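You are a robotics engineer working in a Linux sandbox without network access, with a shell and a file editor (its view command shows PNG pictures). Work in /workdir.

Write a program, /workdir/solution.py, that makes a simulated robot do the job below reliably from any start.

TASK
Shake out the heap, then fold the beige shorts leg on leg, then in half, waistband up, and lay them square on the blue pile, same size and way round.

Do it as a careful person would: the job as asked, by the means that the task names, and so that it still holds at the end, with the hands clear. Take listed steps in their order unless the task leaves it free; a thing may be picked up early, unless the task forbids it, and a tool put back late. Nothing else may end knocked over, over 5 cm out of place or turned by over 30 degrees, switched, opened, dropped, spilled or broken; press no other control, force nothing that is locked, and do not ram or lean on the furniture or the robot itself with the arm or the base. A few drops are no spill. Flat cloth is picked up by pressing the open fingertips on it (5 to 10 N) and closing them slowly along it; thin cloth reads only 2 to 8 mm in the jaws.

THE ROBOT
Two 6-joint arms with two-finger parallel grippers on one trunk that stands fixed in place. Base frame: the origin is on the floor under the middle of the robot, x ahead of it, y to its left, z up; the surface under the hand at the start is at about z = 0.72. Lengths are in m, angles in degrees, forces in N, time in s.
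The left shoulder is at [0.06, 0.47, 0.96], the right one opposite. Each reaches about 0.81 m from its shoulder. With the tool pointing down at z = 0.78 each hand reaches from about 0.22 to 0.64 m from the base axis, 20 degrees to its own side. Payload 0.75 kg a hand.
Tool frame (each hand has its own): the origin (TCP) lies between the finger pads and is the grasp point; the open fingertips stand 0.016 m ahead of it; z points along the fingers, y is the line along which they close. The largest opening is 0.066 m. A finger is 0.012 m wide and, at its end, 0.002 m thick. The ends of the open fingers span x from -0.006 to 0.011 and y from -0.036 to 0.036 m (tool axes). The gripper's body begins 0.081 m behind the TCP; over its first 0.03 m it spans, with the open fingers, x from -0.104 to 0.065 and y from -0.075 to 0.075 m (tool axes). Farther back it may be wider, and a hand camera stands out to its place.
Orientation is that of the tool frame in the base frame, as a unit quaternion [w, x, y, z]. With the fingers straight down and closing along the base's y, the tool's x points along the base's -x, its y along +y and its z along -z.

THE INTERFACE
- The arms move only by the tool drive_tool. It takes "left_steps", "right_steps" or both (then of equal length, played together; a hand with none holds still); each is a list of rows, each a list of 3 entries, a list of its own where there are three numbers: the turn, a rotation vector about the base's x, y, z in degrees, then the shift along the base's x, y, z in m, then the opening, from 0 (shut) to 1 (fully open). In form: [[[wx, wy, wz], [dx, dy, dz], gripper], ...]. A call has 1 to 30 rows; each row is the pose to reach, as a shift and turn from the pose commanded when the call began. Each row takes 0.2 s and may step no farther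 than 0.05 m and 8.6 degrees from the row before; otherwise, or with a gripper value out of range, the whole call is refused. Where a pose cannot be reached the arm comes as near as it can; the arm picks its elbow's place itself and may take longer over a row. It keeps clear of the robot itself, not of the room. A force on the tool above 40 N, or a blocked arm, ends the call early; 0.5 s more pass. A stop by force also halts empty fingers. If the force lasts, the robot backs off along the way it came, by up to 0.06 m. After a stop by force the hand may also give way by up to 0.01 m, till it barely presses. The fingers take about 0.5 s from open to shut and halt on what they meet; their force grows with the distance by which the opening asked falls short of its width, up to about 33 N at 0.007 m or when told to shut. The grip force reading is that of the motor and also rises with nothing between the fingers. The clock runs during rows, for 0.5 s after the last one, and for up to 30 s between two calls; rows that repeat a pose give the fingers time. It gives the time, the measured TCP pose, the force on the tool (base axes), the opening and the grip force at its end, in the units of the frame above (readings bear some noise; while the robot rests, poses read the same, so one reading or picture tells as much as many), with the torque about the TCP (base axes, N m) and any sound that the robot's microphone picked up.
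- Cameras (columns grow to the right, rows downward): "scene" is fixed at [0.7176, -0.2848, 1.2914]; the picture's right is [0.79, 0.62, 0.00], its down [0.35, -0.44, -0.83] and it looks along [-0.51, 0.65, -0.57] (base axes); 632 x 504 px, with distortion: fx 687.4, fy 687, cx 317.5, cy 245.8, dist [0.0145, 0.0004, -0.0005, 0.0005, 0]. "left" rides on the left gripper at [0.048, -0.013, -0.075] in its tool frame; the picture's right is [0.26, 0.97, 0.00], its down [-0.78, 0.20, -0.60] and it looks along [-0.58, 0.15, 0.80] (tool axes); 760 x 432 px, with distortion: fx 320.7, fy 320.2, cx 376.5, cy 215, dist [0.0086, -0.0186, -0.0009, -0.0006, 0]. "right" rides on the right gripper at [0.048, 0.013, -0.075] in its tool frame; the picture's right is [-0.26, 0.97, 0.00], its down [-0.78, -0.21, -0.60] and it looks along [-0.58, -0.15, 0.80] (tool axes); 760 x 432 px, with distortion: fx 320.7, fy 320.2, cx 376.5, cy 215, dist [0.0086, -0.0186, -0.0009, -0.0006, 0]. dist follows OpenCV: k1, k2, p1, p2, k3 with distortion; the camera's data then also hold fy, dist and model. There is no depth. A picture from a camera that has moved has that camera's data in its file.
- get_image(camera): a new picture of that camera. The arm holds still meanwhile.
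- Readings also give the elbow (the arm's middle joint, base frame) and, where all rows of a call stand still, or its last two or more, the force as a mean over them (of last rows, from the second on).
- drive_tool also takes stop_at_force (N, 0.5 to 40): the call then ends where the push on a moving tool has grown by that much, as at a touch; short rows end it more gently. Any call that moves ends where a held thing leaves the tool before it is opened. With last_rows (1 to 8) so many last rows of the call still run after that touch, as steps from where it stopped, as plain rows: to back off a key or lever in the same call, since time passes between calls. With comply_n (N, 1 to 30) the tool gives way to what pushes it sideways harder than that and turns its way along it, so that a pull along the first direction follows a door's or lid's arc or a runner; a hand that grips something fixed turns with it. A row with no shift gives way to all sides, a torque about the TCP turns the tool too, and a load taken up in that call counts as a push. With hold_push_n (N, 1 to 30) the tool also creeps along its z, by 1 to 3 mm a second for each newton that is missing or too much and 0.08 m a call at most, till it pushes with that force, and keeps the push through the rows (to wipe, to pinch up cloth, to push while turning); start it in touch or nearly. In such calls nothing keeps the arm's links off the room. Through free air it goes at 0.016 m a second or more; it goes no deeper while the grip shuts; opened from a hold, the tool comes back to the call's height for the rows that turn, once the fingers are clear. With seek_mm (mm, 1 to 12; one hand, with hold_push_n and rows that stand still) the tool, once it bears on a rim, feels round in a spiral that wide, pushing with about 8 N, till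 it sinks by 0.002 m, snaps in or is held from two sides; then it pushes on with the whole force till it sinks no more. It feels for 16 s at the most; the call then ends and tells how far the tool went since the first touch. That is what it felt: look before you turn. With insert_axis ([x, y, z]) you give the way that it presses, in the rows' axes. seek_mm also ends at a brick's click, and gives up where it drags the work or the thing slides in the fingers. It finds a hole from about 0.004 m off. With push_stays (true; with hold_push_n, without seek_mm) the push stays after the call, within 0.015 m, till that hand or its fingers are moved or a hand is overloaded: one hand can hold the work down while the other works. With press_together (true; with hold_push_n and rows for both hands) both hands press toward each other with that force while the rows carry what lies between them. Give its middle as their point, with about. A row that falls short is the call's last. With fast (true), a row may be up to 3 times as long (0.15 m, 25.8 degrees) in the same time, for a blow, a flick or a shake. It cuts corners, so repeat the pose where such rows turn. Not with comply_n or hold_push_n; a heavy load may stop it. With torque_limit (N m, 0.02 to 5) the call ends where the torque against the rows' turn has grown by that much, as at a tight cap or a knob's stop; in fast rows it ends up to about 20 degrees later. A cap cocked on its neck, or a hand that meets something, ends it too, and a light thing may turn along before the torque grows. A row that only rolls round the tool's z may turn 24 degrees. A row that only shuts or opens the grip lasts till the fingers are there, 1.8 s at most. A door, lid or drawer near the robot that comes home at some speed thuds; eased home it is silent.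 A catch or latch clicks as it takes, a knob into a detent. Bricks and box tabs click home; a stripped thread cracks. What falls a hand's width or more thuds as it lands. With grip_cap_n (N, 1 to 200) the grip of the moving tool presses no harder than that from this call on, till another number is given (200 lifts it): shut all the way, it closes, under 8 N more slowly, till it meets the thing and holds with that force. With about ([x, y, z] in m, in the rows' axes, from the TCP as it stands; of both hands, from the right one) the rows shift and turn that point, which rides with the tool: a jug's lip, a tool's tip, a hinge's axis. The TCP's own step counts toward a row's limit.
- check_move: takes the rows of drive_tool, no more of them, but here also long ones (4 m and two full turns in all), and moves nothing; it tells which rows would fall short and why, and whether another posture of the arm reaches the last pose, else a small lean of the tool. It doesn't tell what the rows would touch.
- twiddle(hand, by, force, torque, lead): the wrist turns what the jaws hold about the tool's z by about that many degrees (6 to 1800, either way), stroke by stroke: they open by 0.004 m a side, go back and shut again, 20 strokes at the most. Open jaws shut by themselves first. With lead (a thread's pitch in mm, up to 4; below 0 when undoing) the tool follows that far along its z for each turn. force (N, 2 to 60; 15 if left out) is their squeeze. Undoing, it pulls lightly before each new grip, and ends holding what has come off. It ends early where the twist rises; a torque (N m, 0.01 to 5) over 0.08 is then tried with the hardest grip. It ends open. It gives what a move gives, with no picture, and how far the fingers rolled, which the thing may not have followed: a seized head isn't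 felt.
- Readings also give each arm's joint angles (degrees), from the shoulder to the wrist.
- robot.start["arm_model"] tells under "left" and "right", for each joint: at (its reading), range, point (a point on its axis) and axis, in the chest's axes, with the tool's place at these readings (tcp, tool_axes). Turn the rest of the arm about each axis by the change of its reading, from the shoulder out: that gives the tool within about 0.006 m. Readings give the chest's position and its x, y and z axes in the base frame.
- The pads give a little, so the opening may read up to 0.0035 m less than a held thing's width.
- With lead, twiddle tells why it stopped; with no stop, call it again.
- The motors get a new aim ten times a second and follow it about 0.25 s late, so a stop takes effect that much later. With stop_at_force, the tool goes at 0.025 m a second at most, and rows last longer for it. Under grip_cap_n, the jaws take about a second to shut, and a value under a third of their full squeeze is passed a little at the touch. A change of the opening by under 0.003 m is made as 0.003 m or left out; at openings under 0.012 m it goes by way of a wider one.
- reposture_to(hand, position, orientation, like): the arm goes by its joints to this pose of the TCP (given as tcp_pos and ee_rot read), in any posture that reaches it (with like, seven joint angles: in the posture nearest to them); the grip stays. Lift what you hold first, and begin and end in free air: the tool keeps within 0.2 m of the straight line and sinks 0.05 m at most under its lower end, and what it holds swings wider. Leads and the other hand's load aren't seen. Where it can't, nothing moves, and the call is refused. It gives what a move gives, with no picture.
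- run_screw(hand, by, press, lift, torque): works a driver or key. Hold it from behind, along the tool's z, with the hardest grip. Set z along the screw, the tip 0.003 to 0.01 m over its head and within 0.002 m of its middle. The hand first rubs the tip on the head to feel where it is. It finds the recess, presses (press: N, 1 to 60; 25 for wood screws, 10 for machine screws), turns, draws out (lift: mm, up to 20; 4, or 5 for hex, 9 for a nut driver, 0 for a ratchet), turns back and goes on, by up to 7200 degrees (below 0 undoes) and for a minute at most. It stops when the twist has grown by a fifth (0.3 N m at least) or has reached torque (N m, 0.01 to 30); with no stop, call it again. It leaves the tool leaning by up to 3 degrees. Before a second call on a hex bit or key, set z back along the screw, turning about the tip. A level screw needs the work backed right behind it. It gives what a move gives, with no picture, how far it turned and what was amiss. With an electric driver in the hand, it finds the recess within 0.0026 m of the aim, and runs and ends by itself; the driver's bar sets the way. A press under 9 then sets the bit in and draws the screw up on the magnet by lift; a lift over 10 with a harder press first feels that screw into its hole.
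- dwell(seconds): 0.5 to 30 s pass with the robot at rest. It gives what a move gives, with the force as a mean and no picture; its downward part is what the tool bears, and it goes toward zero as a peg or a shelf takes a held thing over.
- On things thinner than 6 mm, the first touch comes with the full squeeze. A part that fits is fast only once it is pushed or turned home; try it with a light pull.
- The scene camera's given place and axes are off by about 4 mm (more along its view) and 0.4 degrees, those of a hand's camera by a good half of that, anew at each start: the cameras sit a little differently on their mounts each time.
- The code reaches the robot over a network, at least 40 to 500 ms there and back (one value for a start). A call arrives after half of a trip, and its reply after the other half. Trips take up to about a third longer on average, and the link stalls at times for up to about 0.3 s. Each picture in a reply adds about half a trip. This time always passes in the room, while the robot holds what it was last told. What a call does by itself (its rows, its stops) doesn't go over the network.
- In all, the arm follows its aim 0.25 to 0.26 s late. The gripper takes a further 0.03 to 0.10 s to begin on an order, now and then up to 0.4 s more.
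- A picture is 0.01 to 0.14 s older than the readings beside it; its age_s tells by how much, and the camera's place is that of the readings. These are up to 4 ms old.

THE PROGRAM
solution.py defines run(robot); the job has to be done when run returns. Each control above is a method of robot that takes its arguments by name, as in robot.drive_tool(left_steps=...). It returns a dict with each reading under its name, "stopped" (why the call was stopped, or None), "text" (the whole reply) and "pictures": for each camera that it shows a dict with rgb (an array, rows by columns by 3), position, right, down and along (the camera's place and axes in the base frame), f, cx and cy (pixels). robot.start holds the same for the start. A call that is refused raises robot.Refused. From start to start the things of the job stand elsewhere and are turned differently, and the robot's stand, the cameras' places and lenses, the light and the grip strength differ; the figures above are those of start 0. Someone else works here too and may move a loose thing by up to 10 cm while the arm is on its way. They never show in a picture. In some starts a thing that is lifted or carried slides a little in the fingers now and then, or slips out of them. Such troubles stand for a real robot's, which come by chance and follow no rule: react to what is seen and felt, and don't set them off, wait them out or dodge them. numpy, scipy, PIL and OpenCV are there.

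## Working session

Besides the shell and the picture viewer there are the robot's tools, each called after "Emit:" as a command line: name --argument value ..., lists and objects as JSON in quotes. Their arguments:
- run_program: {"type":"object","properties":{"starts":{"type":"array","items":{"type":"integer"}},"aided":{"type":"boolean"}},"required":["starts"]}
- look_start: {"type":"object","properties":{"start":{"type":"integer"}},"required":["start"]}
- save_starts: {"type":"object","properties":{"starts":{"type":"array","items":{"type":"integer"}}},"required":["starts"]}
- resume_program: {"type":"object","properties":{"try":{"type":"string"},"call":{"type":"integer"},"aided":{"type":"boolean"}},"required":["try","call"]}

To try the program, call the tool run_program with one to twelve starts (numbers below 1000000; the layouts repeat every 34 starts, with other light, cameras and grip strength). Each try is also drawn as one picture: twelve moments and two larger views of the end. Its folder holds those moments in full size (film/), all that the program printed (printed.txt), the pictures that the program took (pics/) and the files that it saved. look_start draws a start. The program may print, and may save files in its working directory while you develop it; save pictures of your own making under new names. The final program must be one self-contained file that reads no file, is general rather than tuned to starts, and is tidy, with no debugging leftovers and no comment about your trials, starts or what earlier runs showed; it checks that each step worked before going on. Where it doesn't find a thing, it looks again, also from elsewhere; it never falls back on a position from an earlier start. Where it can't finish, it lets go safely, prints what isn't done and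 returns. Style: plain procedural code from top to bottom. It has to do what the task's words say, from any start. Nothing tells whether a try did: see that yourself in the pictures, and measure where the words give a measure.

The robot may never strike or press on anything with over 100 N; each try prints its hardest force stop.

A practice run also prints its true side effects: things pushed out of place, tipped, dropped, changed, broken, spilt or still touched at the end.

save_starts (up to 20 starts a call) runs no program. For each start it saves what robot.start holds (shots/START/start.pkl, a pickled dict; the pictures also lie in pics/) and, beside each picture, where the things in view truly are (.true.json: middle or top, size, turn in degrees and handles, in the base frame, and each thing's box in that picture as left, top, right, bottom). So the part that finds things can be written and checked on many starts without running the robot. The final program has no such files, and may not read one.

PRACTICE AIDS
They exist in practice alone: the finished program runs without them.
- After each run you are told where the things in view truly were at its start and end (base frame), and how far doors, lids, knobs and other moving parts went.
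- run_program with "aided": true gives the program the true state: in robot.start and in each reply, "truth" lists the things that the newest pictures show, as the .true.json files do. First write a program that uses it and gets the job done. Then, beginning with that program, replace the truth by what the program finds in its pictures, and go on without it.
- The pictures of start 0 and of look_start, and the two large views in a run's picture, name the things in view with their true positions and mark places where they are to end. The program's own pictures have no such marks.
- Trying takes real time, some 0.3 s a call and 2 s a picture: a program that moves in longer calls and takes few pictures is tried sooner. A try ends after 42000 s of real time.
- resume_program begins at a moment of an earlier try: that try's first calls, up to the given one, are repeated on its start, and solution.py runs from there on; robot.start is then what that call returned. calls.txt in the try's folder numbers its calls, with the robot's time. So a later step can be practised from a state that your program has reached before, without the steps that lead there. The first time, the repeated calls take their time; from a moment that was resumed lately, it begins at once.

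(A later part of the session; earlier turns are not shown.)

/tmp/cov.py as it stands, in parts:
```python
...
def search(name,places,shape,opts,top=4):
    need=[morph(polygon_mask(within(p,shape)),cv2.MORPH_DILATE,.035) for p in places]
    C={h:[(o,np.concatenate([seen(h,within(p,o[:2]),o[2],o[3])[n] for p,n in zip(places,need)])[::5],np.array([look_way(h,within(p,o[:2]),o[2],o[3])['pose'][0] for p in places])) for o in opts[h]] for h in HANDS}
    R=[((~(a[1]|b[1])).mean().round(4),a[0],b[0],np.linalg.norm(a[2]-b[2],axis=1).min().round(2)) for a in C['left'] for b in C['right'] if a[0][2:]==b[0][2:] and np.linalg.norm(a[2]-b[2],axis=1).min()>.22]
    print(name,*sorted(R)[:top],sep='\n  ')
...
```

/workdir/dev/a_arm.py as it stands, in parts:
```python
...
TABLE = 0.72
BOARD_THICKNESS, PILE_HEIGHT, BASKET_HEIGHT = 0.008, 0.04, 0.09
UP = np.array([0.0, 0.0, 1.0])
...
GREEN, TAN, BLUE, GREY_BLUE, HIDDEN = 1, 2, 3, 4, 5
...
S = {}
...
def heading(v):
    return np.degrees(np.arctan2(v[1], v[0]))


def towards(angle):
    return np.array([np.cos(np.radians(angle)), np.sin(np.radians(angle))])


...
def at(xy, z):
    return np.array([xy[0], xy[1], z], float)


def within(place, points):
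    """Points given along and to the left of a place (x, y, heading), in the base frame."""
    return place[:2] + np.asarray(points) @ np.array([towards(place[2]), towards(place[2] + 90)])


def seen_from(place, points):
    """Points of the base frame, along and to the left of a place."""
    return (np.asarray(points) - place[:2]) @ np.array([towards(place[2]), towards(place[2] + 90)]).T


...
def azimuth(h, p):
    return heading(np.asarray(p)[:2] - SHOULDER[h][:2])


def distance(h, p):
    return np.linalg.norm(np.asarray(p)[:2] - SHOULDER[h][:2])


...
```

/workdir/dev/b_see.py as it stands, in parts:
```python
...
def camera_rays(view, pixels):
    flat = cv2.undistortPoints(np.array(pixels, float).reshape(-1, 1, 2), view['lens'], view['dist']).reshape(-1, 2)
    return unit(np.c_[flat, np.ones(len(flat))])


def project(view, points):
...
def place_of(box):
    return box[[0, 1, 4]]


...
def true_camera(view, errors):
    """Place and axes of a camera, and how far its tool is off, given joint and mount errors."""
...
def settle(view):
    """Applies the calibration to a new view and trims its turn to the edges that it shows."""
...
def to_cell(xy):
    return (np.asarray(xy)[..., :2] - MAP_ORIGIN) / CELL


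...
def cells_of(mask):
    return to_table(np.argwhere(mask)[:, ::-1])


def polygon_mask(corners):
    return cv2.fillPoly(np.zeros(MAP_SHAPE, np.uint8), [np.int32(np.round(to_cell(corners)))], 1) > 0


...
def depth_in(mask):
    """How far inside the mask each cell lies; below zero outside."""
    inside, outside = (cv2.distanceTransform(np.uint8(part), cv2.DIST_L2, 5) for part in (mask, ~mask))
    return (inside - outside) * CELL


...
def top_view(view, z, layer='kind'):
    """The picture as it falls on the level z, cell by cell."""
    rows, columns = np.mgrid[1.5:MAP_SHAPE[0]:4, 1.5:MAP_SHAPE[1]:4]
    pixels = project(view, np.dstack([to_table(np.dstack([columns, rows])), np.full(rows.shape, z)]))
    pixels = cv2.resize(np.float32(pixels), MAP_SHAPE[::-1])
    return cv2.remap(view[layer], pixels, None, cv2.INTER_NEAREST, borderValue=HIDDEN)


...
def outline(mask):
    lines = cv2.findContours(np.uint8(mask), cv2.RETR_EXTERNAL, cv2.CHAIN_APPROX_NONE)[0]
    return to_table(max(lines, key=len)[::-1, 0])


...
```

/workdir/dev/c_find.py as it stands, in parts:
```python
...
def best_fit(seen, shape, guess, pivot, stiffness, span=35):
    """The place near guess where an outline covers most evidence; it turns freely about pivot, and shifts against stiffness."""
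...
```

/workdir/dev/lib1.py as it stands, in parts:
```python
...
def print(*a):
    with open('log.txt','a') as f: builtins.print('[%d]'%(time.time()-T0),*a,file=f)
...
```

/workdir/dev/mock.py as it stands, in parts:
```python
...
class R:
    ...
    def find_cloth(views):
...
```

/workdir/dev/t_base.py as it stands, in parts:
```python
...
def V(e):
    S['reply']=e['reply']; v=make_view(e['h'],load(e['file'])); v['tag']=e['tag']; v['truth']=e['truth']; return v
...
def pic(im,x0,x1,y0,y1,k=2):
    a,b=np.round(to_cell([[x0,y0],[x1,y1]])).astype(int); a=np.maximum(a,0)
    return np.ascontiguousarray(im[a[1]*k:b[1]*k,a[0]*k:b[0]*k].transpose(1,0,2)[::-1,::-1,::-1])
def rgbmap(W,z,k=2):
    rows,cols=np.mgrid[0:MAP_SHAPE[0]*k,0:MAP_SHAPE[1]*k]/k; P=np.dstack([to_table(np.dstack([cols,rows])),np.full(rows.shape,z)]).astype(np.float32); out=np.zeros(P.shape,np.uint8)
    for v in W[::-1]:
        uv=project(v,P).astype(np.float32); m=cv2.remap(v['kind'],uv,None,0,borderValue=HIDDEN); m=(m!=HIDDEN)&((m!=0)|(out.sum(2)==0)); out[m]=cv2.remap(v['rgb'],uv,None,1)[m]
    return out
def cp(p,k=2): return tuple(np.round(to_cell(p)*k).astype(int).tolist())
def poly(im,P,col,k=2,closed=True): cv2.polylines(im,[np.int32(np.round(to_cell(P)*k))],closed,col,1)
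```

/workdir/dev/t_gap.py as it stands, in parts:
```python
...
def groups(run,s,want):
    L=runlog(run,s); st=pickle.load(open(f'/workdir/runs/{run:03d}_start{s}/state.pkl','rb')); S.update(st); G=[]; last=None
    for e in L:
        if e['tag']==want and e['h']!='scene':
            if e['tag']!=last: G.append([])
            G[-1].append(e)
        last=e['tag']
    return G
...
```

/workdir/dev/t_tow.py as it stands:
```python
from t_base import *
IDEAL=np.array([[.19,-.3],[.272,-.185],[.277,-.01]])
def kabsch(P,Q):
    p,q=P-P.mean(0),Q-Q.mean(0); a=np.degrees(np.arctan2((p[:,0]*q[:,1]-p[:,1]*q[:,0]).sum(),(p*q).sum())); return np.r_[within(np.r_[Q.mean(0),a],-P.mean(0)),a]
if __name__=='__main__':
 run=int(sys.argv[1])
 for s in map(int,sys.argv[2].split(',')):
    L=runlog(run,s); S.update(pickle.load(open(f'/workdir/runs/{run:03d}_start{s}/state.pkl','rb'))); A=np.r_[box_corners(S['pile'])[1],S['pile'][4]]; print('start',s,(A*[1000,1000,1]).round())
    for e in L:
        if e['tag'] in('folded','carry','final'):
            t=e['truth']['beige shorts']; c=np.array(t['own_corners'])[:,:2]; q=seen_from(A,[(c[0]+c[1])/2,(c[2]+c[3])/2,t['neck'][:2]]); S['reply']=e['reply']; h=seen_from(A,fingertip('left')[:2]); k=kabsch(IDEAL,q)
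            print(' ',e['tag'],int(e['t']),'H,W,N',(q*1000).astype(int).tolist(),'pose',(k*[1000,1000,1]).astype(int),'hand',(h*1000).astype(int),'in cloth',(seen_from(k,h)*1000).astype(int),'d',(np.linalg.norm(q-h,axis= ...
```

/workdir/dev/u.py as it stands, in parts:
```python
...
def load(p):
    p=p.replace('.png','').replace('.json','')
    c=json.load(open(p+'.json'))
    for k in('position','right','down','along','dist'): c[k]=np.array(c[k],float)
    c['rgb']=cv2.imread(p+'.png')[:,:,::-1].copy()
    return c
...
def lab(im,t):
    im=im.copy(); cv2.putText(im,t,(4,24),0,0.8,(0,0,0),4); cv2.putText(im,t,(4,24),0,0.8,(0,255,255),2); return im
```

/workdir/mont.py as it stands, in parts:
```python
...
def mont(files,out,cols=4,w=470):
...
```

View /workdir/tmp/a.png

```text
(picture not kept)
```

```bash
cd /workdir/dev; cat > t_skid.py <<'E'
from t_base import *
import re
R=[]
for d in sorted(glob.glob('/workdir/runs/02[35]_*/log.txt')):
    t=open(d).read(); E=[e for e in pickle.load(open(d[:-3]+'pkl','rb')) if e['tag']=='hover']
    for m in re.finditer(r'\|([\d.]+)\] press (\w+) (\[.*?\]) err (\[.*?\])',t):
        tt,h,p,er=float(m[1]),m[2],np.array(eval(m[3])),np.array(eval(m[4])); e=[e for e in E if e['h']==h and 0<tt-e['t']<7]
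        if not e: continue
        w,x,y,z=e[-1]['reply'][h+'_ee_rot']; T=Rot.from_quat([x,y,z,w]); a=azimuth(h,p)
        R.append((h=='left',np.degrees(np.arcsin(T.apply(UP)[:2]@towards(a))),distance(h,p),er[:2]@towards(a),er[:2]@towards(a+90)))
R=np.array(R)
for h in(1,0):
  for lo,hi in((-50,-8),(-8,6),(6,14),(14,25),(25,60)):
    for d0,d1 in((0,.45),(.45,1)):
        k=(R[:,0]==h)&(R[:,1]>=lo)&(R[:,1]<hi)&(R[:,2]>=d0)&(R[:,2]<d1)
        if k.sum()>2: print(h,lo,hi,d0,k.sum(),R[k,3:].mean(0),R[k,3:].std(0))
E
python3 t_skid.py
```

```text
1 -8 6 0 22 [4.66 0.01] [2.04 0.95]
1 -8 6 0.45 16 [ 4.1  -0.04] [1.25 0.9 ]
1 6 14 0.45 4 [ 5.43 -0.72] [1.11 0.75]
1 14 25 0.45 26 [ 6.54 -0.1 ] [0.9  1.56]
1 25 60 0.45 14 [ 7.13 -0.72] [0.65 1.25]
0 -8 6 0 10 [ 6.45 -0.3 ] [1.8 1. ]
0 -8 6 0.45 27 [ 4.97 -0.06] [1.81 0.78]
0 14 25 0.45 26 [ 5.8  -0.62] [2.84 1.43]
0 25 60 0.45 16 [ 5.12 -0.35] [2.55 1.89]
```

```bash
cd /workdir/dev; cat t_gap.py | head -20; cat > t_dbl.py <<'E'
from t_base import *
from t_gap import groups
import re
ims=[];OUT={}
for d in sorted(glob.glob('/workdir/runs/02[35]_*/log.txt')):
    run,s=map(int,re.findall(r'(\d+)_start(\d+)',d)[0]); t=open(d).read(); m=re.search(r'\] doubled (\[.*?\])',t)
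    if not m: continue
    g=groups(run,s,'doubled')[0][:2]; W=[settle(V(e)) for e in g]; cloth,_=find_cloth(W); place=np.array(eval(m[1]))
    im=rgbmap(W,.728,2); a,b=np.meshgrid(np.arange(.27,-.35,-.002),np.arange(-.05,.38,.002)); c=to_cell(within(place,np.dstack([a,b])))*2
    OUT['%d:%d'%(run,s)]=(cv2.remap(im,np.float32(c),None,1)[...,::-1].copy(),seen_from(place,outline(cloth)),cloth,place)
pickle.dump(OUT,open('/workdir/tmp/dbl.pkl','wb'))
E
python3 t_dbl.py; cat > t_dbl2.py <<'E'
from t_base import *
OUT=pickle.load(open('/workdir/tmp/dbl.pkl','rb')); ims=[]
T=np.array([(-.285,-.005),(0,0),(.2,.012),(.205,.29),(0,.285),(-.12,.262),(-.28,.195)])
for k,(im,line,cloth,place) in OUT.items():
    px=lambda P:np.int32(np.c_[(.27-P[:,0])/.002,(P[:,1]+.05)/.002])
    m=polygon_mask(within(place,T)); out=-depth_in(m)[cloth].min(); short=-depth_in(cloth)[m].min()
    cv2.polylines(im,[px(line)],True,(0,0,255)); cv2.polylines(im,[px(T)],True,(255,0,0)); ims.append(lab(im,'%s +%d -%d'%(k,out*1000,short*1000)))
mont(ims,'/workdir/tmp/a.png',5,340)
E
python3 t_dbl2.py
```

```text
from t_base import *
def groups(run,s,want):
    L=runlog(run,s); st=pickle.load(open(f'/workdir/runs/{run:03d}_start{s}/state.pkl','rb')); S.update(st); G=[]; last=None
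    for e in L:
        if e['tag']==want and e['h']!='scene':
            if e['tag']!=last: G.append([])
            G[-1].append(e)
        last=e['tag']
    return G
if __name__=='__main__':
  for run,ss in((19,(0,1,8,12,14,10,27)),(18,(0,1,14,10,3))):
    for s in ss:
      for g in groups(run,s,'flat'):
        cloth,bare=find_cloth([settle(V(e)) for e in g]); t=g[-1]['truth']['beige shorts']; c=np.array(t['own_corners'])[:,:2]
        l,r=waist_ends(cloth,c[3],c[2]); P=np.r_[(l+r)/2,heading(l-r)-90]
        q=seen_from(P,cells_of(morph(cloth,cv2.MORPH_CLOSE,0.04)&~cloth)); q=q[(q[:,0]>.15)&(abs(q[:,1])<.13)]
        o=[]
        for u in np.arange(.22,.47,.03):
            v=q[abs(q[:,0]-u)<.003,1]; o.append('%3d/%2d'%(500*(v.max()+v.min()),1000*np.ptp(v)+2) if len(v) else '   -  ')
        print(run,s,int(g[0]['t']),'neck',(1000*seen_from(P,t['neck'][:2])).astype(int),'w',int(1000*np.linalg.norm(l-r)),' '.join(o))
```

View /workdir/tmp/a.png

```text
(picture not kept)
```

```bash
cd /workdir; for s in 34 35 115 50 119; do grep -E "TRUTH end|\] stacked|\] folded" runs/025_start$s/log.txt | cut -c1-420; done; cd dev; python3 - <<'E'
import pickle
L=pickle.load(open('/workdir/runs/025_start50/log.pkl','rb'))
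for k,t in L[-1]['truth'].items(): print(t)
E
python3 t_size.py 25 34,35,115,50,119 5 380
```

```text
[3547|206.0] folded [0.474, 0.181, -48.0] grip [-0.12, 0.1] size [0.293, 0.304]
[4073|232.7] stacked [-0.001, -0.013, -0.625] 0.014
[4073|232.7]   TRUTH end [[0.493, 0.411, 0.761], [0.518, 0.43, 0.764], [0.522, 0.518, 0.761], [0.551, 0.522, 0.787]] neck [0.52, 0.695, 0.788] top 0.799 open 0.3  [[0.254, 0.616, 0.794], [0.323, 0.38, 0.796], [0.518, 0.417, 0.764], [0.525, 0.695, 0.779]]
[4298|254.8] stacked [0.001, -0.013, -0.625] 0.015
[4298|254.8]   TRUTH end [[0.494, 0.411, 0.761], [0.519, 0.431, 0.764], [0.521, 0.519, 0.761], [0.548, 0.528, 0.789]] neck [0.515, 0.697, 0.789] top 0.8 open 0.3  [[0.261, 0.621, 0.772], [0.323, 0.381, 0.796], [0.518, 0.417, 0.764], [0.52, 0.697, 0.78]]
[3693|223.8] folded [0.467, 0.141, -35.0] grip [-0.115, 0.114] size [0.28, 0.296]
[4253|253.2] stacked [-0.01, -0.012, -0.438] 0.014
[4253|253.2]   TRUTH end [[0.44, 0.385, 0.762], [0.474, 0.392, 0.772], [0.521, 0.484, 0.779], [0.511, 0.48, 0.791]] neck [0.534, 0.648, 0.78] top 0.793 open 0.3  [[0.253, 0.406, 0.778], [0.474, 0.392, 0.772], [0.534, 0.649, 0.771], [0.256, 0.659, 0.779]]
[3950|216.1] folded [0.471, 0.198, -47.0] grip [-0.084, 0.098] size [0.301, 0.315]
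[4311|238.9] stacked [-0.028, -0.008, -2.353] 0.034
[4311|238.9]   TRUTH end [[0.483, 0.387, 0.762], [0.528, 0.407, 0.774], [0.612, 0.515, 0.784], [0.583, 0.502, 0.793]] neck [0.602, 0.674, 0.786] top 0.803 open 0.31  [[0.34, 0.397, 0.759], [0.528, 0.407, 0.774], [0.605, 0.674, 0.777], [0.357, 0.678, 0.781]]
[4562|260.0] stacked [-0.022, -0.008, -0.291] 0.023
[4562|260.0]   TRUTH end [[0.501, 0.392, 0.768], [0.54, 0.409, 0.774], [0.614, 0.515, 0.782], [0.587, 0.501, 0.79]] neck [0.603, 0.675, 0.786] top 0.802 open 0.31  [[0.356, 0.671, 0.783], [0.358, 0.385, 0.767], [0.54, 0.409, 0.774], [0.605, 0.674, 0.777]]
[3312|185.0] folded [0.489, 0.2, -46.0] grip [-0.114, 0.11] size [0.287, 0.292]
[3806|208.6] stacked [-0.0, -0.014, -1.929] 0.019
[3806|208.6]   TRUTH end [[0.562, 0.419, 0.763], [0.58, 0.447, 0.763], [0.628, 0.551, 0.772], [0.614, 0.545, 0.795]] neck [0.588, 0.716, 0.783] top 0.797 open 0.31  [[0.332, 0.667, 0.769], [0.384, 0.406, 0.79], [0.58, 0.434, 0.764], [0.588, 0.716, 0.783]]
[4133|231.7] stacked [-0.007, -0.012, 1.26] 0.013
[4133|231.7]   TRUTH end [[0.558, 0.421, 0.768], [0.576, 0.449, 0.765], [0.621, 0.559, 0.773], [0.604, 0.554, 0.797]] neck [0.572, 0.723, 0.783] top 0.799 open 0.31  [[0.323, 0.667, 0.769], [0.376, 0.407, 0.786], [0.576, 0.436, 0.766], [0.572, 0.723, 0.783]]
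[3473|195.9] folded [0.472, 0.04, -13.0] grip [-0.114, 0.096] size [0.311, 0.3]
[3952|218.6] stacked [-0.01, -0.007, -0.608] 0.01
[3952|218.6]   TRUTH end [[0.41, 0.253, 0.761], [0.424, 0.238, 0.772], [0.543, 0.347, 0.776], [0.477, 0.314, 0.788]] neck [0.538, 0.481, 0.794] top 0.8 open 0.31  [[0.226, 0.292, 0.794], [0.424, 0.238, 0.772], [0.55, 0.49, 0.773], [0.279, 0.538, 0.786]]
{'name': 'beige shorts', 'centre': [0.461, 0.567, 0.77], 'corners': [[0.323, 0.667, 0.769], [0.376, 0.407, 0.786], [0.576, 0.436, 0.766], [0.572, 0.723, 0.783]], 'top_z': 0.799, 'own_corners': [[0.558, 0.421, 0.768], [0.576, 0.449, 0.765], [0.621, 0.559, 0.773], [0.604, 0.554, 0.797]], 'lies_open': 0.31, 'neck': [0.572, 0.723, 0.783]}
{'name': 'work basket', 'centre': [0.867, -0.294, 0.765], 'size': [0.29, 0.22, 0.09], 'yaw': 1.0, 'tilt': 0, 'foot_top_z': [0.72, 0.81]}
{'name': 'folded blue shorts', 'centre': [0.488, 0.568, 0.752], 'size': [0.317, 0.278, 0.016], 'yaw': -77.0, 'tilt': 0, 'foot_top_z': [0.744, 0.76]}
{'name': 'pile board', 'centre': [0.491, 0.574, 0.724], 'size': [0.34, 0.31, 0.008], 'yaw': -78.0, 'tilt': 0, 'foot_top_z': [0.72, 0.728]}
{'name': 'pressing cloth', 'centre': [0.644, 0.901, 0.744], 'corners': [[0.561, 0.869, 0.743], [0.781, 0.781, 0.721], [0.771, 0.921, 0.721], [0.57, 1.005, 0.731]], 'top_z': 0.793, 'own_corners': [[0.634, 0.88, 0.737], [0.57, 1.005, 0.731], [0.607, 0.988, 0.75], [0.782, 0.798, 0.721]], 'lies_open': 0.28}
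34 F [292. 304.] true [250. 190. 276. 270.] fill 0.96 0.89 | E out n,r,f,l [9,-9,-13,-16] true [-4,-11,8,-40] | E out n,r,f,l [-9,-9,-13,-17] true [-6,-11,4,-37]
35 F [280. 295.] true [259. 213. 261. 255.] fill 0.93 0.96 | E out n,r,f,l [16,-5,-10,-13] true [9,-17,-6,-32]
115 F [301. 311.] true [281. 276. 190. 214.] fill 0.95 0.92 | E out n,r,f,l [-13,-10,-15,-11] true [16,-20,-25,-16] | E out n,r,f,l [-13,-8,-14,-11] true [-1,-7,-25,-23]
50 F [290. 291.] true [265. 188. 276. 250.] fill 0.96 0.93 | E out n,r,f,l [-10,-7,-11,-18] true [-1,-7,-8,-26] | E out n,r,f,l [-10,-7,-13,-18] true [6,-10,-22,-24]
119 F [313. 295.] true [241. 200. 285. 268.] fill 0.95 0.92 | E out n,r,f,l [21,-7,-9,-12] true [-1,-16,3,-29]
```

View /workdir/tmp/a.png

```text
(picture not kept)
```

```bash
cd /workdir; for s in 115 35 50; do echo == $s; grep -E "\] (towed|stacked|pile|survey|STOPPED)" runs/025_start$s/log.txt | cut -c1-170 | sed 's/^\[[0-9]*|//; s/0\././g'; done; grep -E "\] (lift|bites|doubled)" runs/025_start115/log.txt | tail -9 | cut -c1-140
```

```text
== 115
9.9] survey .236 [.623, -.224, .301, .223, -4.574] [.493, .537, .272, .31, -.774] [.7, -.1, -.3, -3.3, -.1, -.6] [1.2, -.0, -.1, -4.7, .8, -1.3]
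42.2] STOPPED stopped in row 5 (left hand): the held thing left the tool; the commanded pose is now the measured one  [5, 6]
164.8] pile [.004, .0, .0] .993
181.3] STOPPED stopped in row 5 (left hand): the held thing left the tool; the commanded pose is now the measured one  [5, 6]
223.0] towed .0 aim [.599, .453, -6.092] hand [.599, .443, .798] seen [.535, .337, -69.092] grip [-.077, .097]
224.8] towed .001 aim [.575, .533, -45.99] hand [.576, .529, .788] seen [.556, .402, -48.99] grip [-.083, .098]
226.3] towed .001 aim [.527, .587, -29.437] hand [.528, .588, .791] seen [.547, .461, -32.437] grip [-.084, .097]
227.7] towed .003 aim [.476, .618, -16.418] hand [.478, .618, .793] seen [.523, .493, -21.418] grip [-.087, .099]
229.1] towed .012 aim [.431, .634, -8.247] hand [.43, .636, .795] seen [.503, .519, -1.247] grip [-.093, .102]
23.3] towed .015 aim [.402, .641, -3.128] hand [.403, .64, .796] seen [.488, .529, -3.128] grip [-.091, .106]
238.9] stacked [-.028, -.008, -2.353] .034
251.2] towed .03 aim [.477, .405, .412] hand [.471, .407, .805] seen [.484, .536, -2.588] grip [-.008, -.128]
252.4] towed .016 aim [.481, .401, -.065] hand [.482, .402, .805] seen [.487, .532, -.065] grip [-.005, -.13]
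26.0] stacked [-.022, -.008, -.291] .023
== 35
14.7] survey .133 [.593, -.243, .302, .223, -16.991] [.405, .537, .277, .318, -3.489] [.1, .3, -.7, -1.3, -1.1, -2.3] [.1, .1, .2, -2.4, 2.0, -1.0]
185.7] pile [.002, -.002, .0] .979
231.7] towed .0 aim [.493, .47, -46.405] hand [.496, .461, .801] seen [.467, .313, -56.405] grip [-.107, .107]
234.1] towed .001 aim [.473, .556, -42.358] hand [.472, .553, .794] seen [.482, .399, -42.358] grip [-.111, .107]
236.5] towed .001 aim [.412, .599, -24.721] hand [.414, .598, .796] seen [.472, .454, -24.721] grip [-.113, .106]
238.6] towed .0 aim [.354, .613, -9.722] hand [.357, .612, .8] seen [.447, .486, -11.722] grip [-.114, .105]
24.6] towed .002 aim [.318, .635, -5.335] hand [.318, .635, .801] seen [.417, .511, -8.335] grip [-.117, .109]
242.5] towed .012 aim [.295, .648, -4.928] hand [.296, .648, .801] seen [.401, .525, -5.928] grip [-.117, .112]
253.2] stacked [-.01, -.012, -.438] .014
== 50
9.5] survey .229 [.61, -.268, .294, .222, .0] [.478, .572, .274, .309, 12.642] [-.6, .7, -.6, 2.3, 2.7, 6.0] [-.2, -.7, .8, 1.8, -.8, .2]
152.5] pile [.004, .0, .0] .995
191.8] towed .0 aim [.638, .505, -66.689] hand [.64, .498, .795] seen [.584, .358, -67.689] grip [-.109, .105]
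194.1] towed .0 aim [.576, .597, -39.094] hand [.576, .589, .786] seen [.597, .43, -39.094] grip [-.117, .11]
195.9] towed .001 aim [.494, .638, -17.235] hand [.496, .637, .79] seen [.577, .496, -17.235] grip [-.119, .111]
197.4] towed .0 aim [.42, .641, 1.306] hand [.422, .642, .796] seen [.538, .533, -.694] grip [-.118, .108]
198.7] towed .002 aim [.369, .645, 9.906] hand [.369, .646, .798] seen [.505, .553, 7.906] grip [-.122, .11]
199.8] towed .006 aim [.341, .651, 11.713] hand [.341, .652, .799] seen [.479, .562, 9.713] grip [-.121, .112]
208.6] stacked [-.0, -.014, -1.929] .019
222.8] towed .016 aim [.344, .648, 1.902] hand [.342, .644, .802] seen [.477, .562, 11.902] grip [-.114, .108]
231.7] stacked [-.007, -.012, 1.26] .013
[2643|148.6] lift left [0.56, 0.057, 0.761] err [-3, -1, -26] r [-0.3, 0.4, 0.6] Fz -9.6 w 4.7 g 14.7
[2910|168.7] doubled [0.617, 0.091, 102.716] [[-0.008, -0.004], [0.016, 0.276]] true [[0.214, 0.257], [0.203, 0.206], [-0.258, 0.155], [-0.2
[2910|168.7] bites [([0.595, 0.078], (-3, 32)), ([0.378, 0.054], (33, 44))]
[3196|184.9] lift left [0.591, 0.09, 0.774] err [-4, -3, -14] r [-0.1, 0.8, 0.5] Fz -8.9 w 3.1 g 15.5
[3196|184.9] lift right [0.37, 0.041, 0.777] err [2, -3, -12] r [0.5, 0.6, 0.2] Fz -11.0 w 5.5 g 13.3
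[3196|184.9] bites [([0.587, 0.076], (-19, 24)), ([0.391, 0.057], (13, 32))]
[3592|201.8] lift left [0.571, 0.077, 0.762] err [-4, -4, -26] r [0.1, 0.8, 0.4] Fz -9.5 w 5.5 g 13.9
[3592|201.8] bites [([0.587, 0.076], (-19, 24)), ([0.405, 0.06], (13, 40))]
[4420|248.3] lift left [0.465, 0.409, 0.816] err [-7, 1, -10] r [0.2, -1.8, 0.3] Fz -8.7 w 4.7 g 15.7
```

```bash
cd /workdir/dev; cat > t_w.py <<'E'
from t_base import *
from t_gap import groups
ims=[]
for s in map(int,sys.argv[2].split(',')):
    G=groups(int(sys.argv[1]),s,'carry')[0]; guess=place_of(S['pile']); t=G[0]['truth']['folded blue shorts']; o=[]
    for i,e in enumerate(G):
        v=settle(V(e)); kind=top_view(v,TABLE+PILE_HEIGHT-.005); seen=np.float32(np.isin(kind,(BLUE,GREY_BLUE)))-(kind==GREEN)-np.float32(.8)*(kind==TAN)
        v0=V(e); v0['place'],v0['axes'],_=true_camera(v0,S['fit']['right']); P=at(guess,.76); r=camera_rays(v,[project(v0,P)])[0]@v['axes']; q=v['place']+r*(.76-v['place'][2])/r[2]
        o.append(((q-P)[:2]*1000).round().astype(int).tolist())
        if i==0: print(s,'pile-true',((guess[:2]-t['centre'][:2])*1000).round(),'watch-pile',(best_fit(seen,S['shape'],guess,guess[:2],.3)-guess)*[1000,1000,1],end=' ')
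        if i in(0,len(G)-1):
            im=rgbmap([v],.76); poly(im,within(guess,S['shape']),(255,0,0)); ims.append(lab(pic(im,guess[0]-.25,guess[0]+.25,guess[1]-.25,guess[1]+.25),str(s)))
    print('settle',o)
mont(ims,'/workdir/tmp/a.png',6,320)
E
python3 t_w.py 25 34,35,115,50,119,38
```

```text
34 pile-true [-7.  3.] watch-pile [-4.  2. -1.] settle [[0, 1], [0, 1], [0, 1], [0, 1], [0, 1], [0, 1]]
35 pile-true [6. 3.] watch-pile [-8.  6. -1.] settle [[1, 1], [1, 1], [1, 1], [1, 1], [1, 1], [1, 1]]
115 pile-true [ 4. -1.] watch-pile [-8. 12. -2.] settle [[0, 0], [0, 0], [0, 0], [0, 0], [0, 0], [0, 0]]
50 pile-true [-6.  5.] watch-pile [-6.  6. -2.] settle [[1, 0], [1, 0], [1, 0], [1, 0], [1, 0], [1, 0]]
119 pile-true [-1.  3.] watch-pile [-8.  4. -1.] settle [[0, 0], [0, 0], [0, 0], [0, 0], [0, 0], [0, 0]]
38 pile-true [-1.  4.] watch-pile [-10.   4.  -1.] settle [[1, 1], [1, 1], [1, 1], [0, 1], [0, 1], [1, 1]]
```

View /workdir/tmp/a.png

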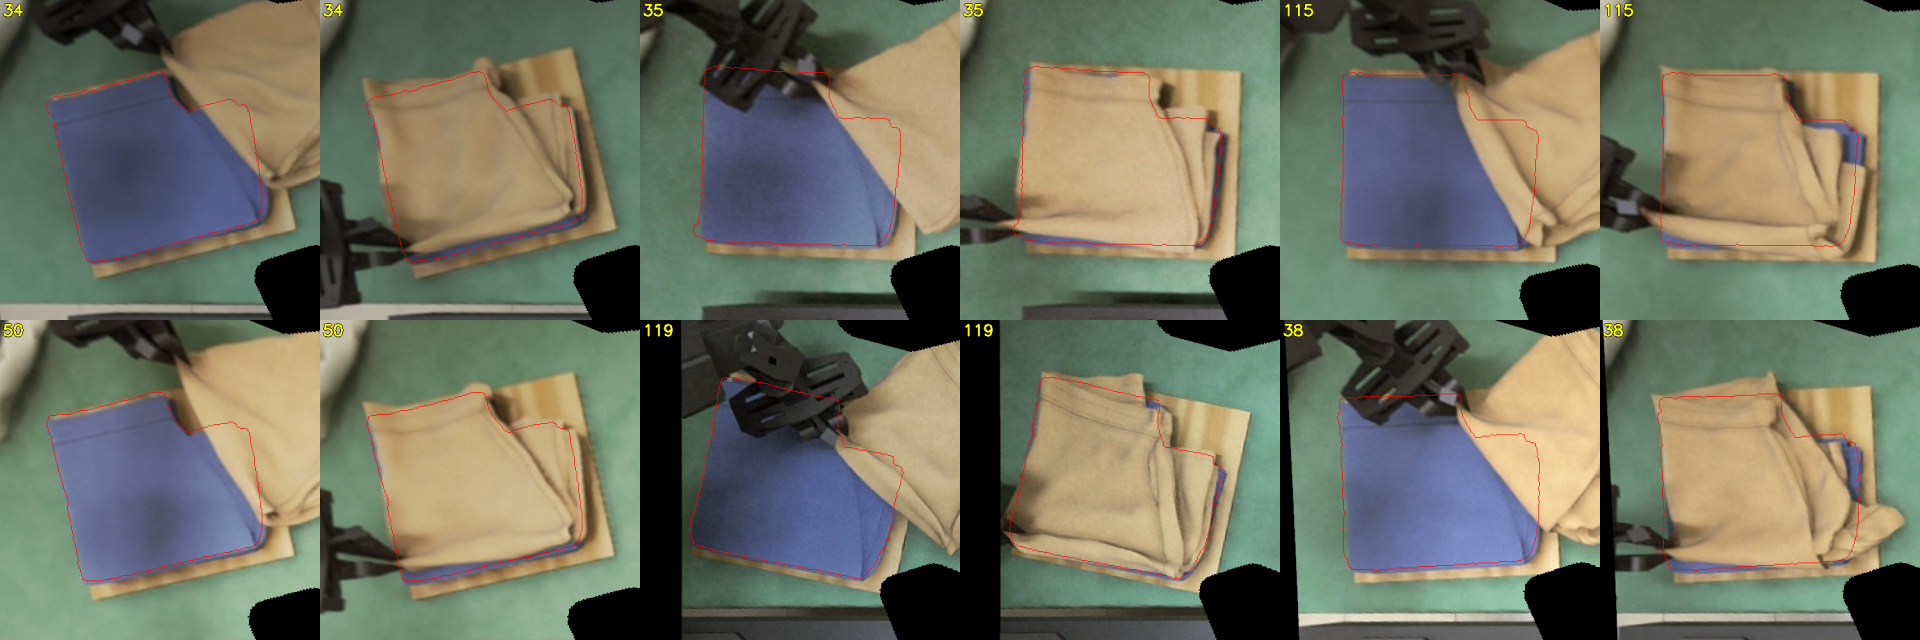

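```bash
cd /workdir; python3 - <<'E'
import glob,pickle,numpy as np,re
n=0
for d in sorted(glob.glob('runs/0[12]*_start*/log.pkl')):
    try: L=pickle.load(open(d,'rb'))
    except: continue
    n+=1
    for name in('beige shorts','folded blue shorts','pile board','pressing cloth'):
        E=L
        if name=='beige shorts':
            k=[i for i,e in enumerate(L) if e['tag']=='hover']
            if not k or L[0]['t']>1: continue
            E=L[:k[0]+1]
        c=[(e['t'],np.array(e['truth'][name]['centre'])) for e in E if name in e['truth']]
        if c:
            m=max(c,key=lambda x:np.linalg.norm(x[1]-c[0][1]))
            if np.linalg.norm(m[1]-c[0][1])>(0.0015 if 'b' in name[5:] else .008): print(d[5:-8],name,round(m[0]),(m[1]-c[0][1]).round(3))
print(n)
t=[(int(a),float(b)) for a,b in re.findall(r'^\[(\d+)\|([\d.]+)\]',open('runs/025_start38/log.txt').read(),re.M)]
t=np.array(t); print([round((np.interp(x+30,t[:,1],t[:,0])-np.interp(x,t[:,1],t[:,0]))/30,1) for x in range(0,290,30)])
E
grep -h "\] place" runs/025_start{34,108,35,50,131,115}/log.txt runs/023_start36/log.txt | awk '$5+0>60' | cut -d' ' -f2-; nproc
```

```text
017_start8 folded blue shorts 174 [0.    0.002 0.   ]
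018_start10 pile board 101 [0.    0.002 0.   ]
018_start14 folded blue shorts 99 [-0.002  0.006  0.   ]
018_start14 pile board 99 [-0.001  0.007  0.   ]
019_start0 folded blue shorts 195 [-0.059 -0.004 -0.001]
019_start12 folded blue shorts 146 [0.012 0.008 0.   ]
019_start12 pile board 96 [0.001 0.005 0.   ]
019_start14 folded blue shorts 236 [-0.002  0.001  0.   ]
020_start10 folded blue shorts 218 [ 0.014 -0.006  0.   ]
020_start10 pile board 218 [ 0.013 -0.006  0.   ]
020_start12 folded blue shorts 206 [0.002 0.001 0.   ]
020_start14 folded blue shorts 194 [-0.087  0.003 -0.001]
020_start27 folded blue shorts 176 [-0.084  0.023 -0.001]
020_start27 pile board 176 [-0.003  0.002  0.   ]
020_start3 folded blue shorts 201 [0.    0.004 0.   ]
020_start8 folded blue shorts 184 [-0.09   0.011  0.   ]
021_start0 folded blue shorts 184 [-0.024  0.     0.   ]
023_start51 folded blue shorts 269 [-0.012  0.012  0.   ]
025_start115 folded blue shorts 251 [0.    0.002 0.   ]
156
[np.float64(2.9), np.float64(14.2), np.float64(28.2), np.float64(13.8), np.float64(17.3), np.float64(19.2), np.float64(13.8), np.float64(4.8), np.float64(24.1), np.float64(18.4)]
place [0.57, 0.12, 103.0]
place [0.55, 0.1, 97.0]
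place [0.57, 0.13, 103.0]
place [0.59, 0.1, 100.0]
place [0.57, 0.1, 100.0]
place [0.6, 0.1, 103.0]
place [0.54, 0.0, 80.0]
2
```

```bash
cd /workdir/dev; cat > t_dbl3.py <<'E'
from t_base import *
from t_gap import groups
import re
R=[]
for d in sorted(glob.glob('/workdir/runs/%s_*/log.txt'%sys.argv[1])):
    run,s=map(int,re.findall(r'(\d+)_start(\d+)',d)[0]); t=open(d).read(); m=re.search(r'\] doubled (\[.*?\])',t)
    if not m: continue
    w=float(re.findall(r'hung right .* w (\S+)',t[:m.start()])[-1]); place=np.array(eval(m[1]))
    if run<25 and s%34 in(6,21,29,20,33,7,13,11,0,15): continue
    g=groups(run,s,'doubled')[0][:2]; W=[settle(V(e)) for e in g][::-1]
    im=rgbmap(W,.728,2); a,b=np.meshgrid(np.arange(-.07,-.33,-.001),np.arange(-.03,.31,.001)); c=to_cell(within(place,np.dstack([a,b])))*2
    R.append((w,lab(cv2.remap(im,np.float32(c),None,1)[...,::-1].copy(),'%d:%d w%.1f'%(run,s,w))))
mont([r[1] for r in sorted(R,key=lambda r:r[0])],'/workdir/tmp/a.png',9,205)
E
python3 t_dbl3.py '02[1235]'
```

```text
(no output)
```

View /workdir/tmp/a.png

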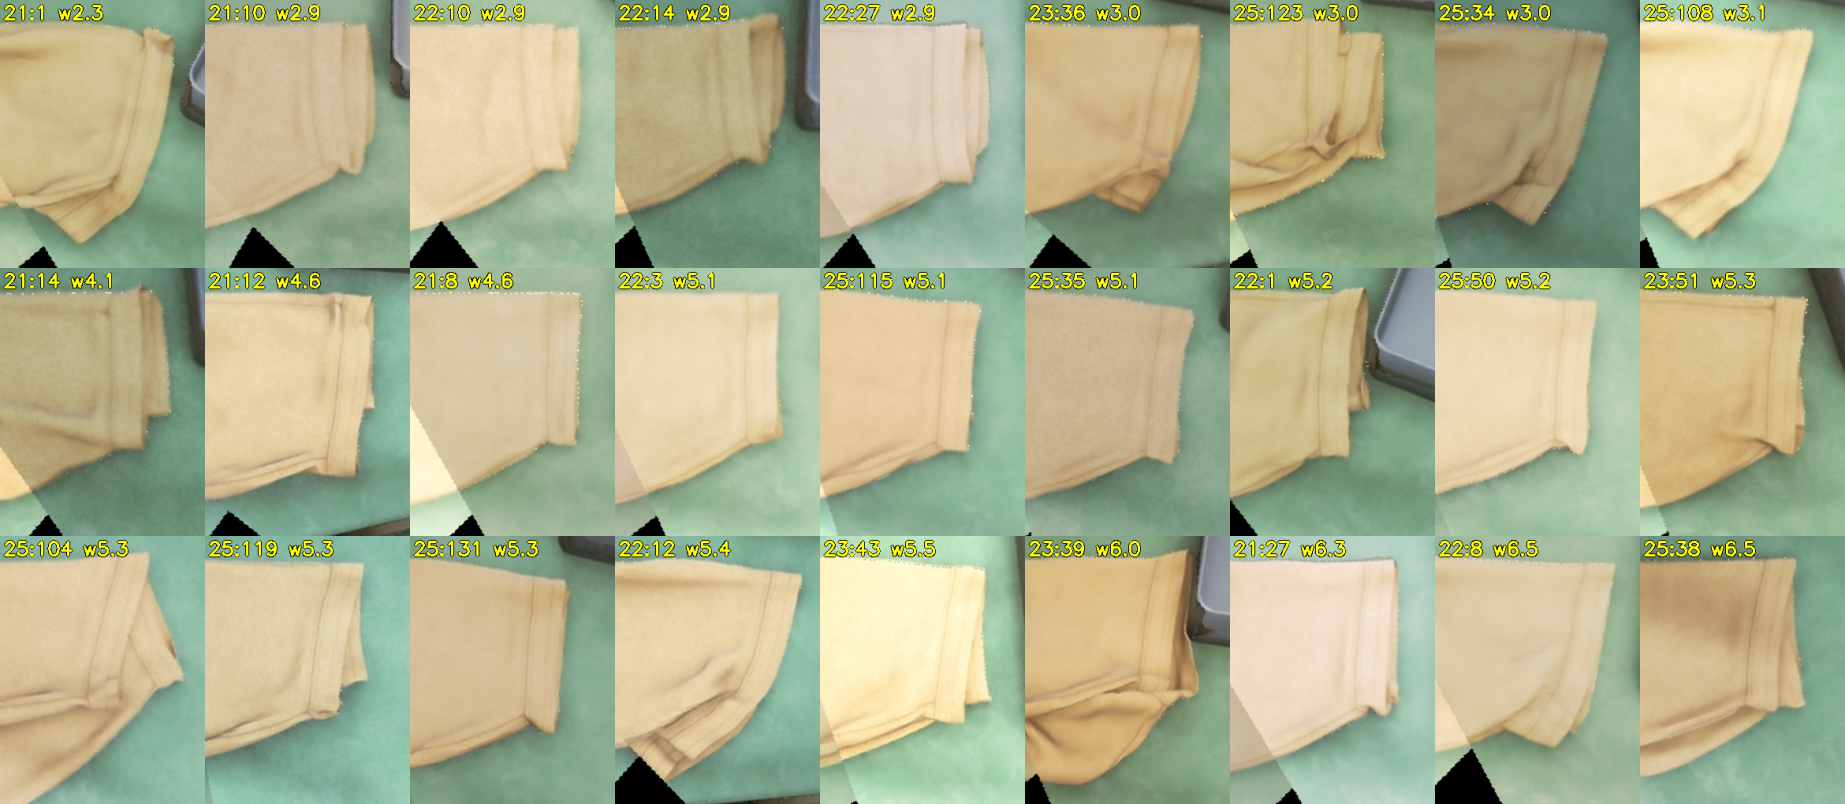

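```bash
cd /workdir/dev; cat > t_prior.py <<'E'
from t_base import *
from t_gap import groups
import re
ims=[]
for d in sorted(glob.glob('/workdir/runs/%s_*/log.txt'%sys.argv[1])):
    run,s=map(int,re.findall(r'(\d+)_start(\d+)',d)[0]); t=open(d).read(); m=re.search(r'\|([\d.]+)\] inseams (.*)',t)
    if not m: continue
    n=np.array(list(map(float,re.findall(r'-?\d+\.?\d*',m[2])))); f=np.array(list(map(float,re.findall(r'-?\d+\.?\d*',re.findall(r'\] flat (.*)',t[:m.start()])[-1]))))
    g=[g for g in groups(run,s,'flat') if g[0]['t']<float(m[1])][-1]; cloth,bare=find_cloth([settle(V(e)) for e in g]); P=np.r_[(f[:2]+f[2:4])/2,heading(f[:2]-f[2:4])-90]
    q=seen_from(P,cells_of(~cloth)); q=q[(q[:,0]>.3)&(q[:,0]<.39)&(abs(q[:,1])<.08)]; pr=np.median(q[:,1]) if len(q) else 0
    g=[g for k in range(4) for g in groups(run,s,'gap%d'%k)][0]; im=rgbmap([settle(V(e)) for e in g],.726)
    for p in n[3:7].reshape(2,2): cv2.circle(im,cp(p),2,(255,0,0),-1)
    poly(im,within(P,[(0,pr),(.5,pr)]),(0,0,255)); im=np.pad(im,((0,200),(0,200),(0,0))); ims.append(lab(cv2.resize(pic(im,n[0]-.2,n[0]+.05,n[1]-.125,n[1]+.125),(300,300)),'%d:%d %d'%(run,s,pr*1000)))
mont(ims,'/workdir/tmp/a.png',7,260)
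E
python3 t_prior.py '02[35]'
```

```text
(no output)
```

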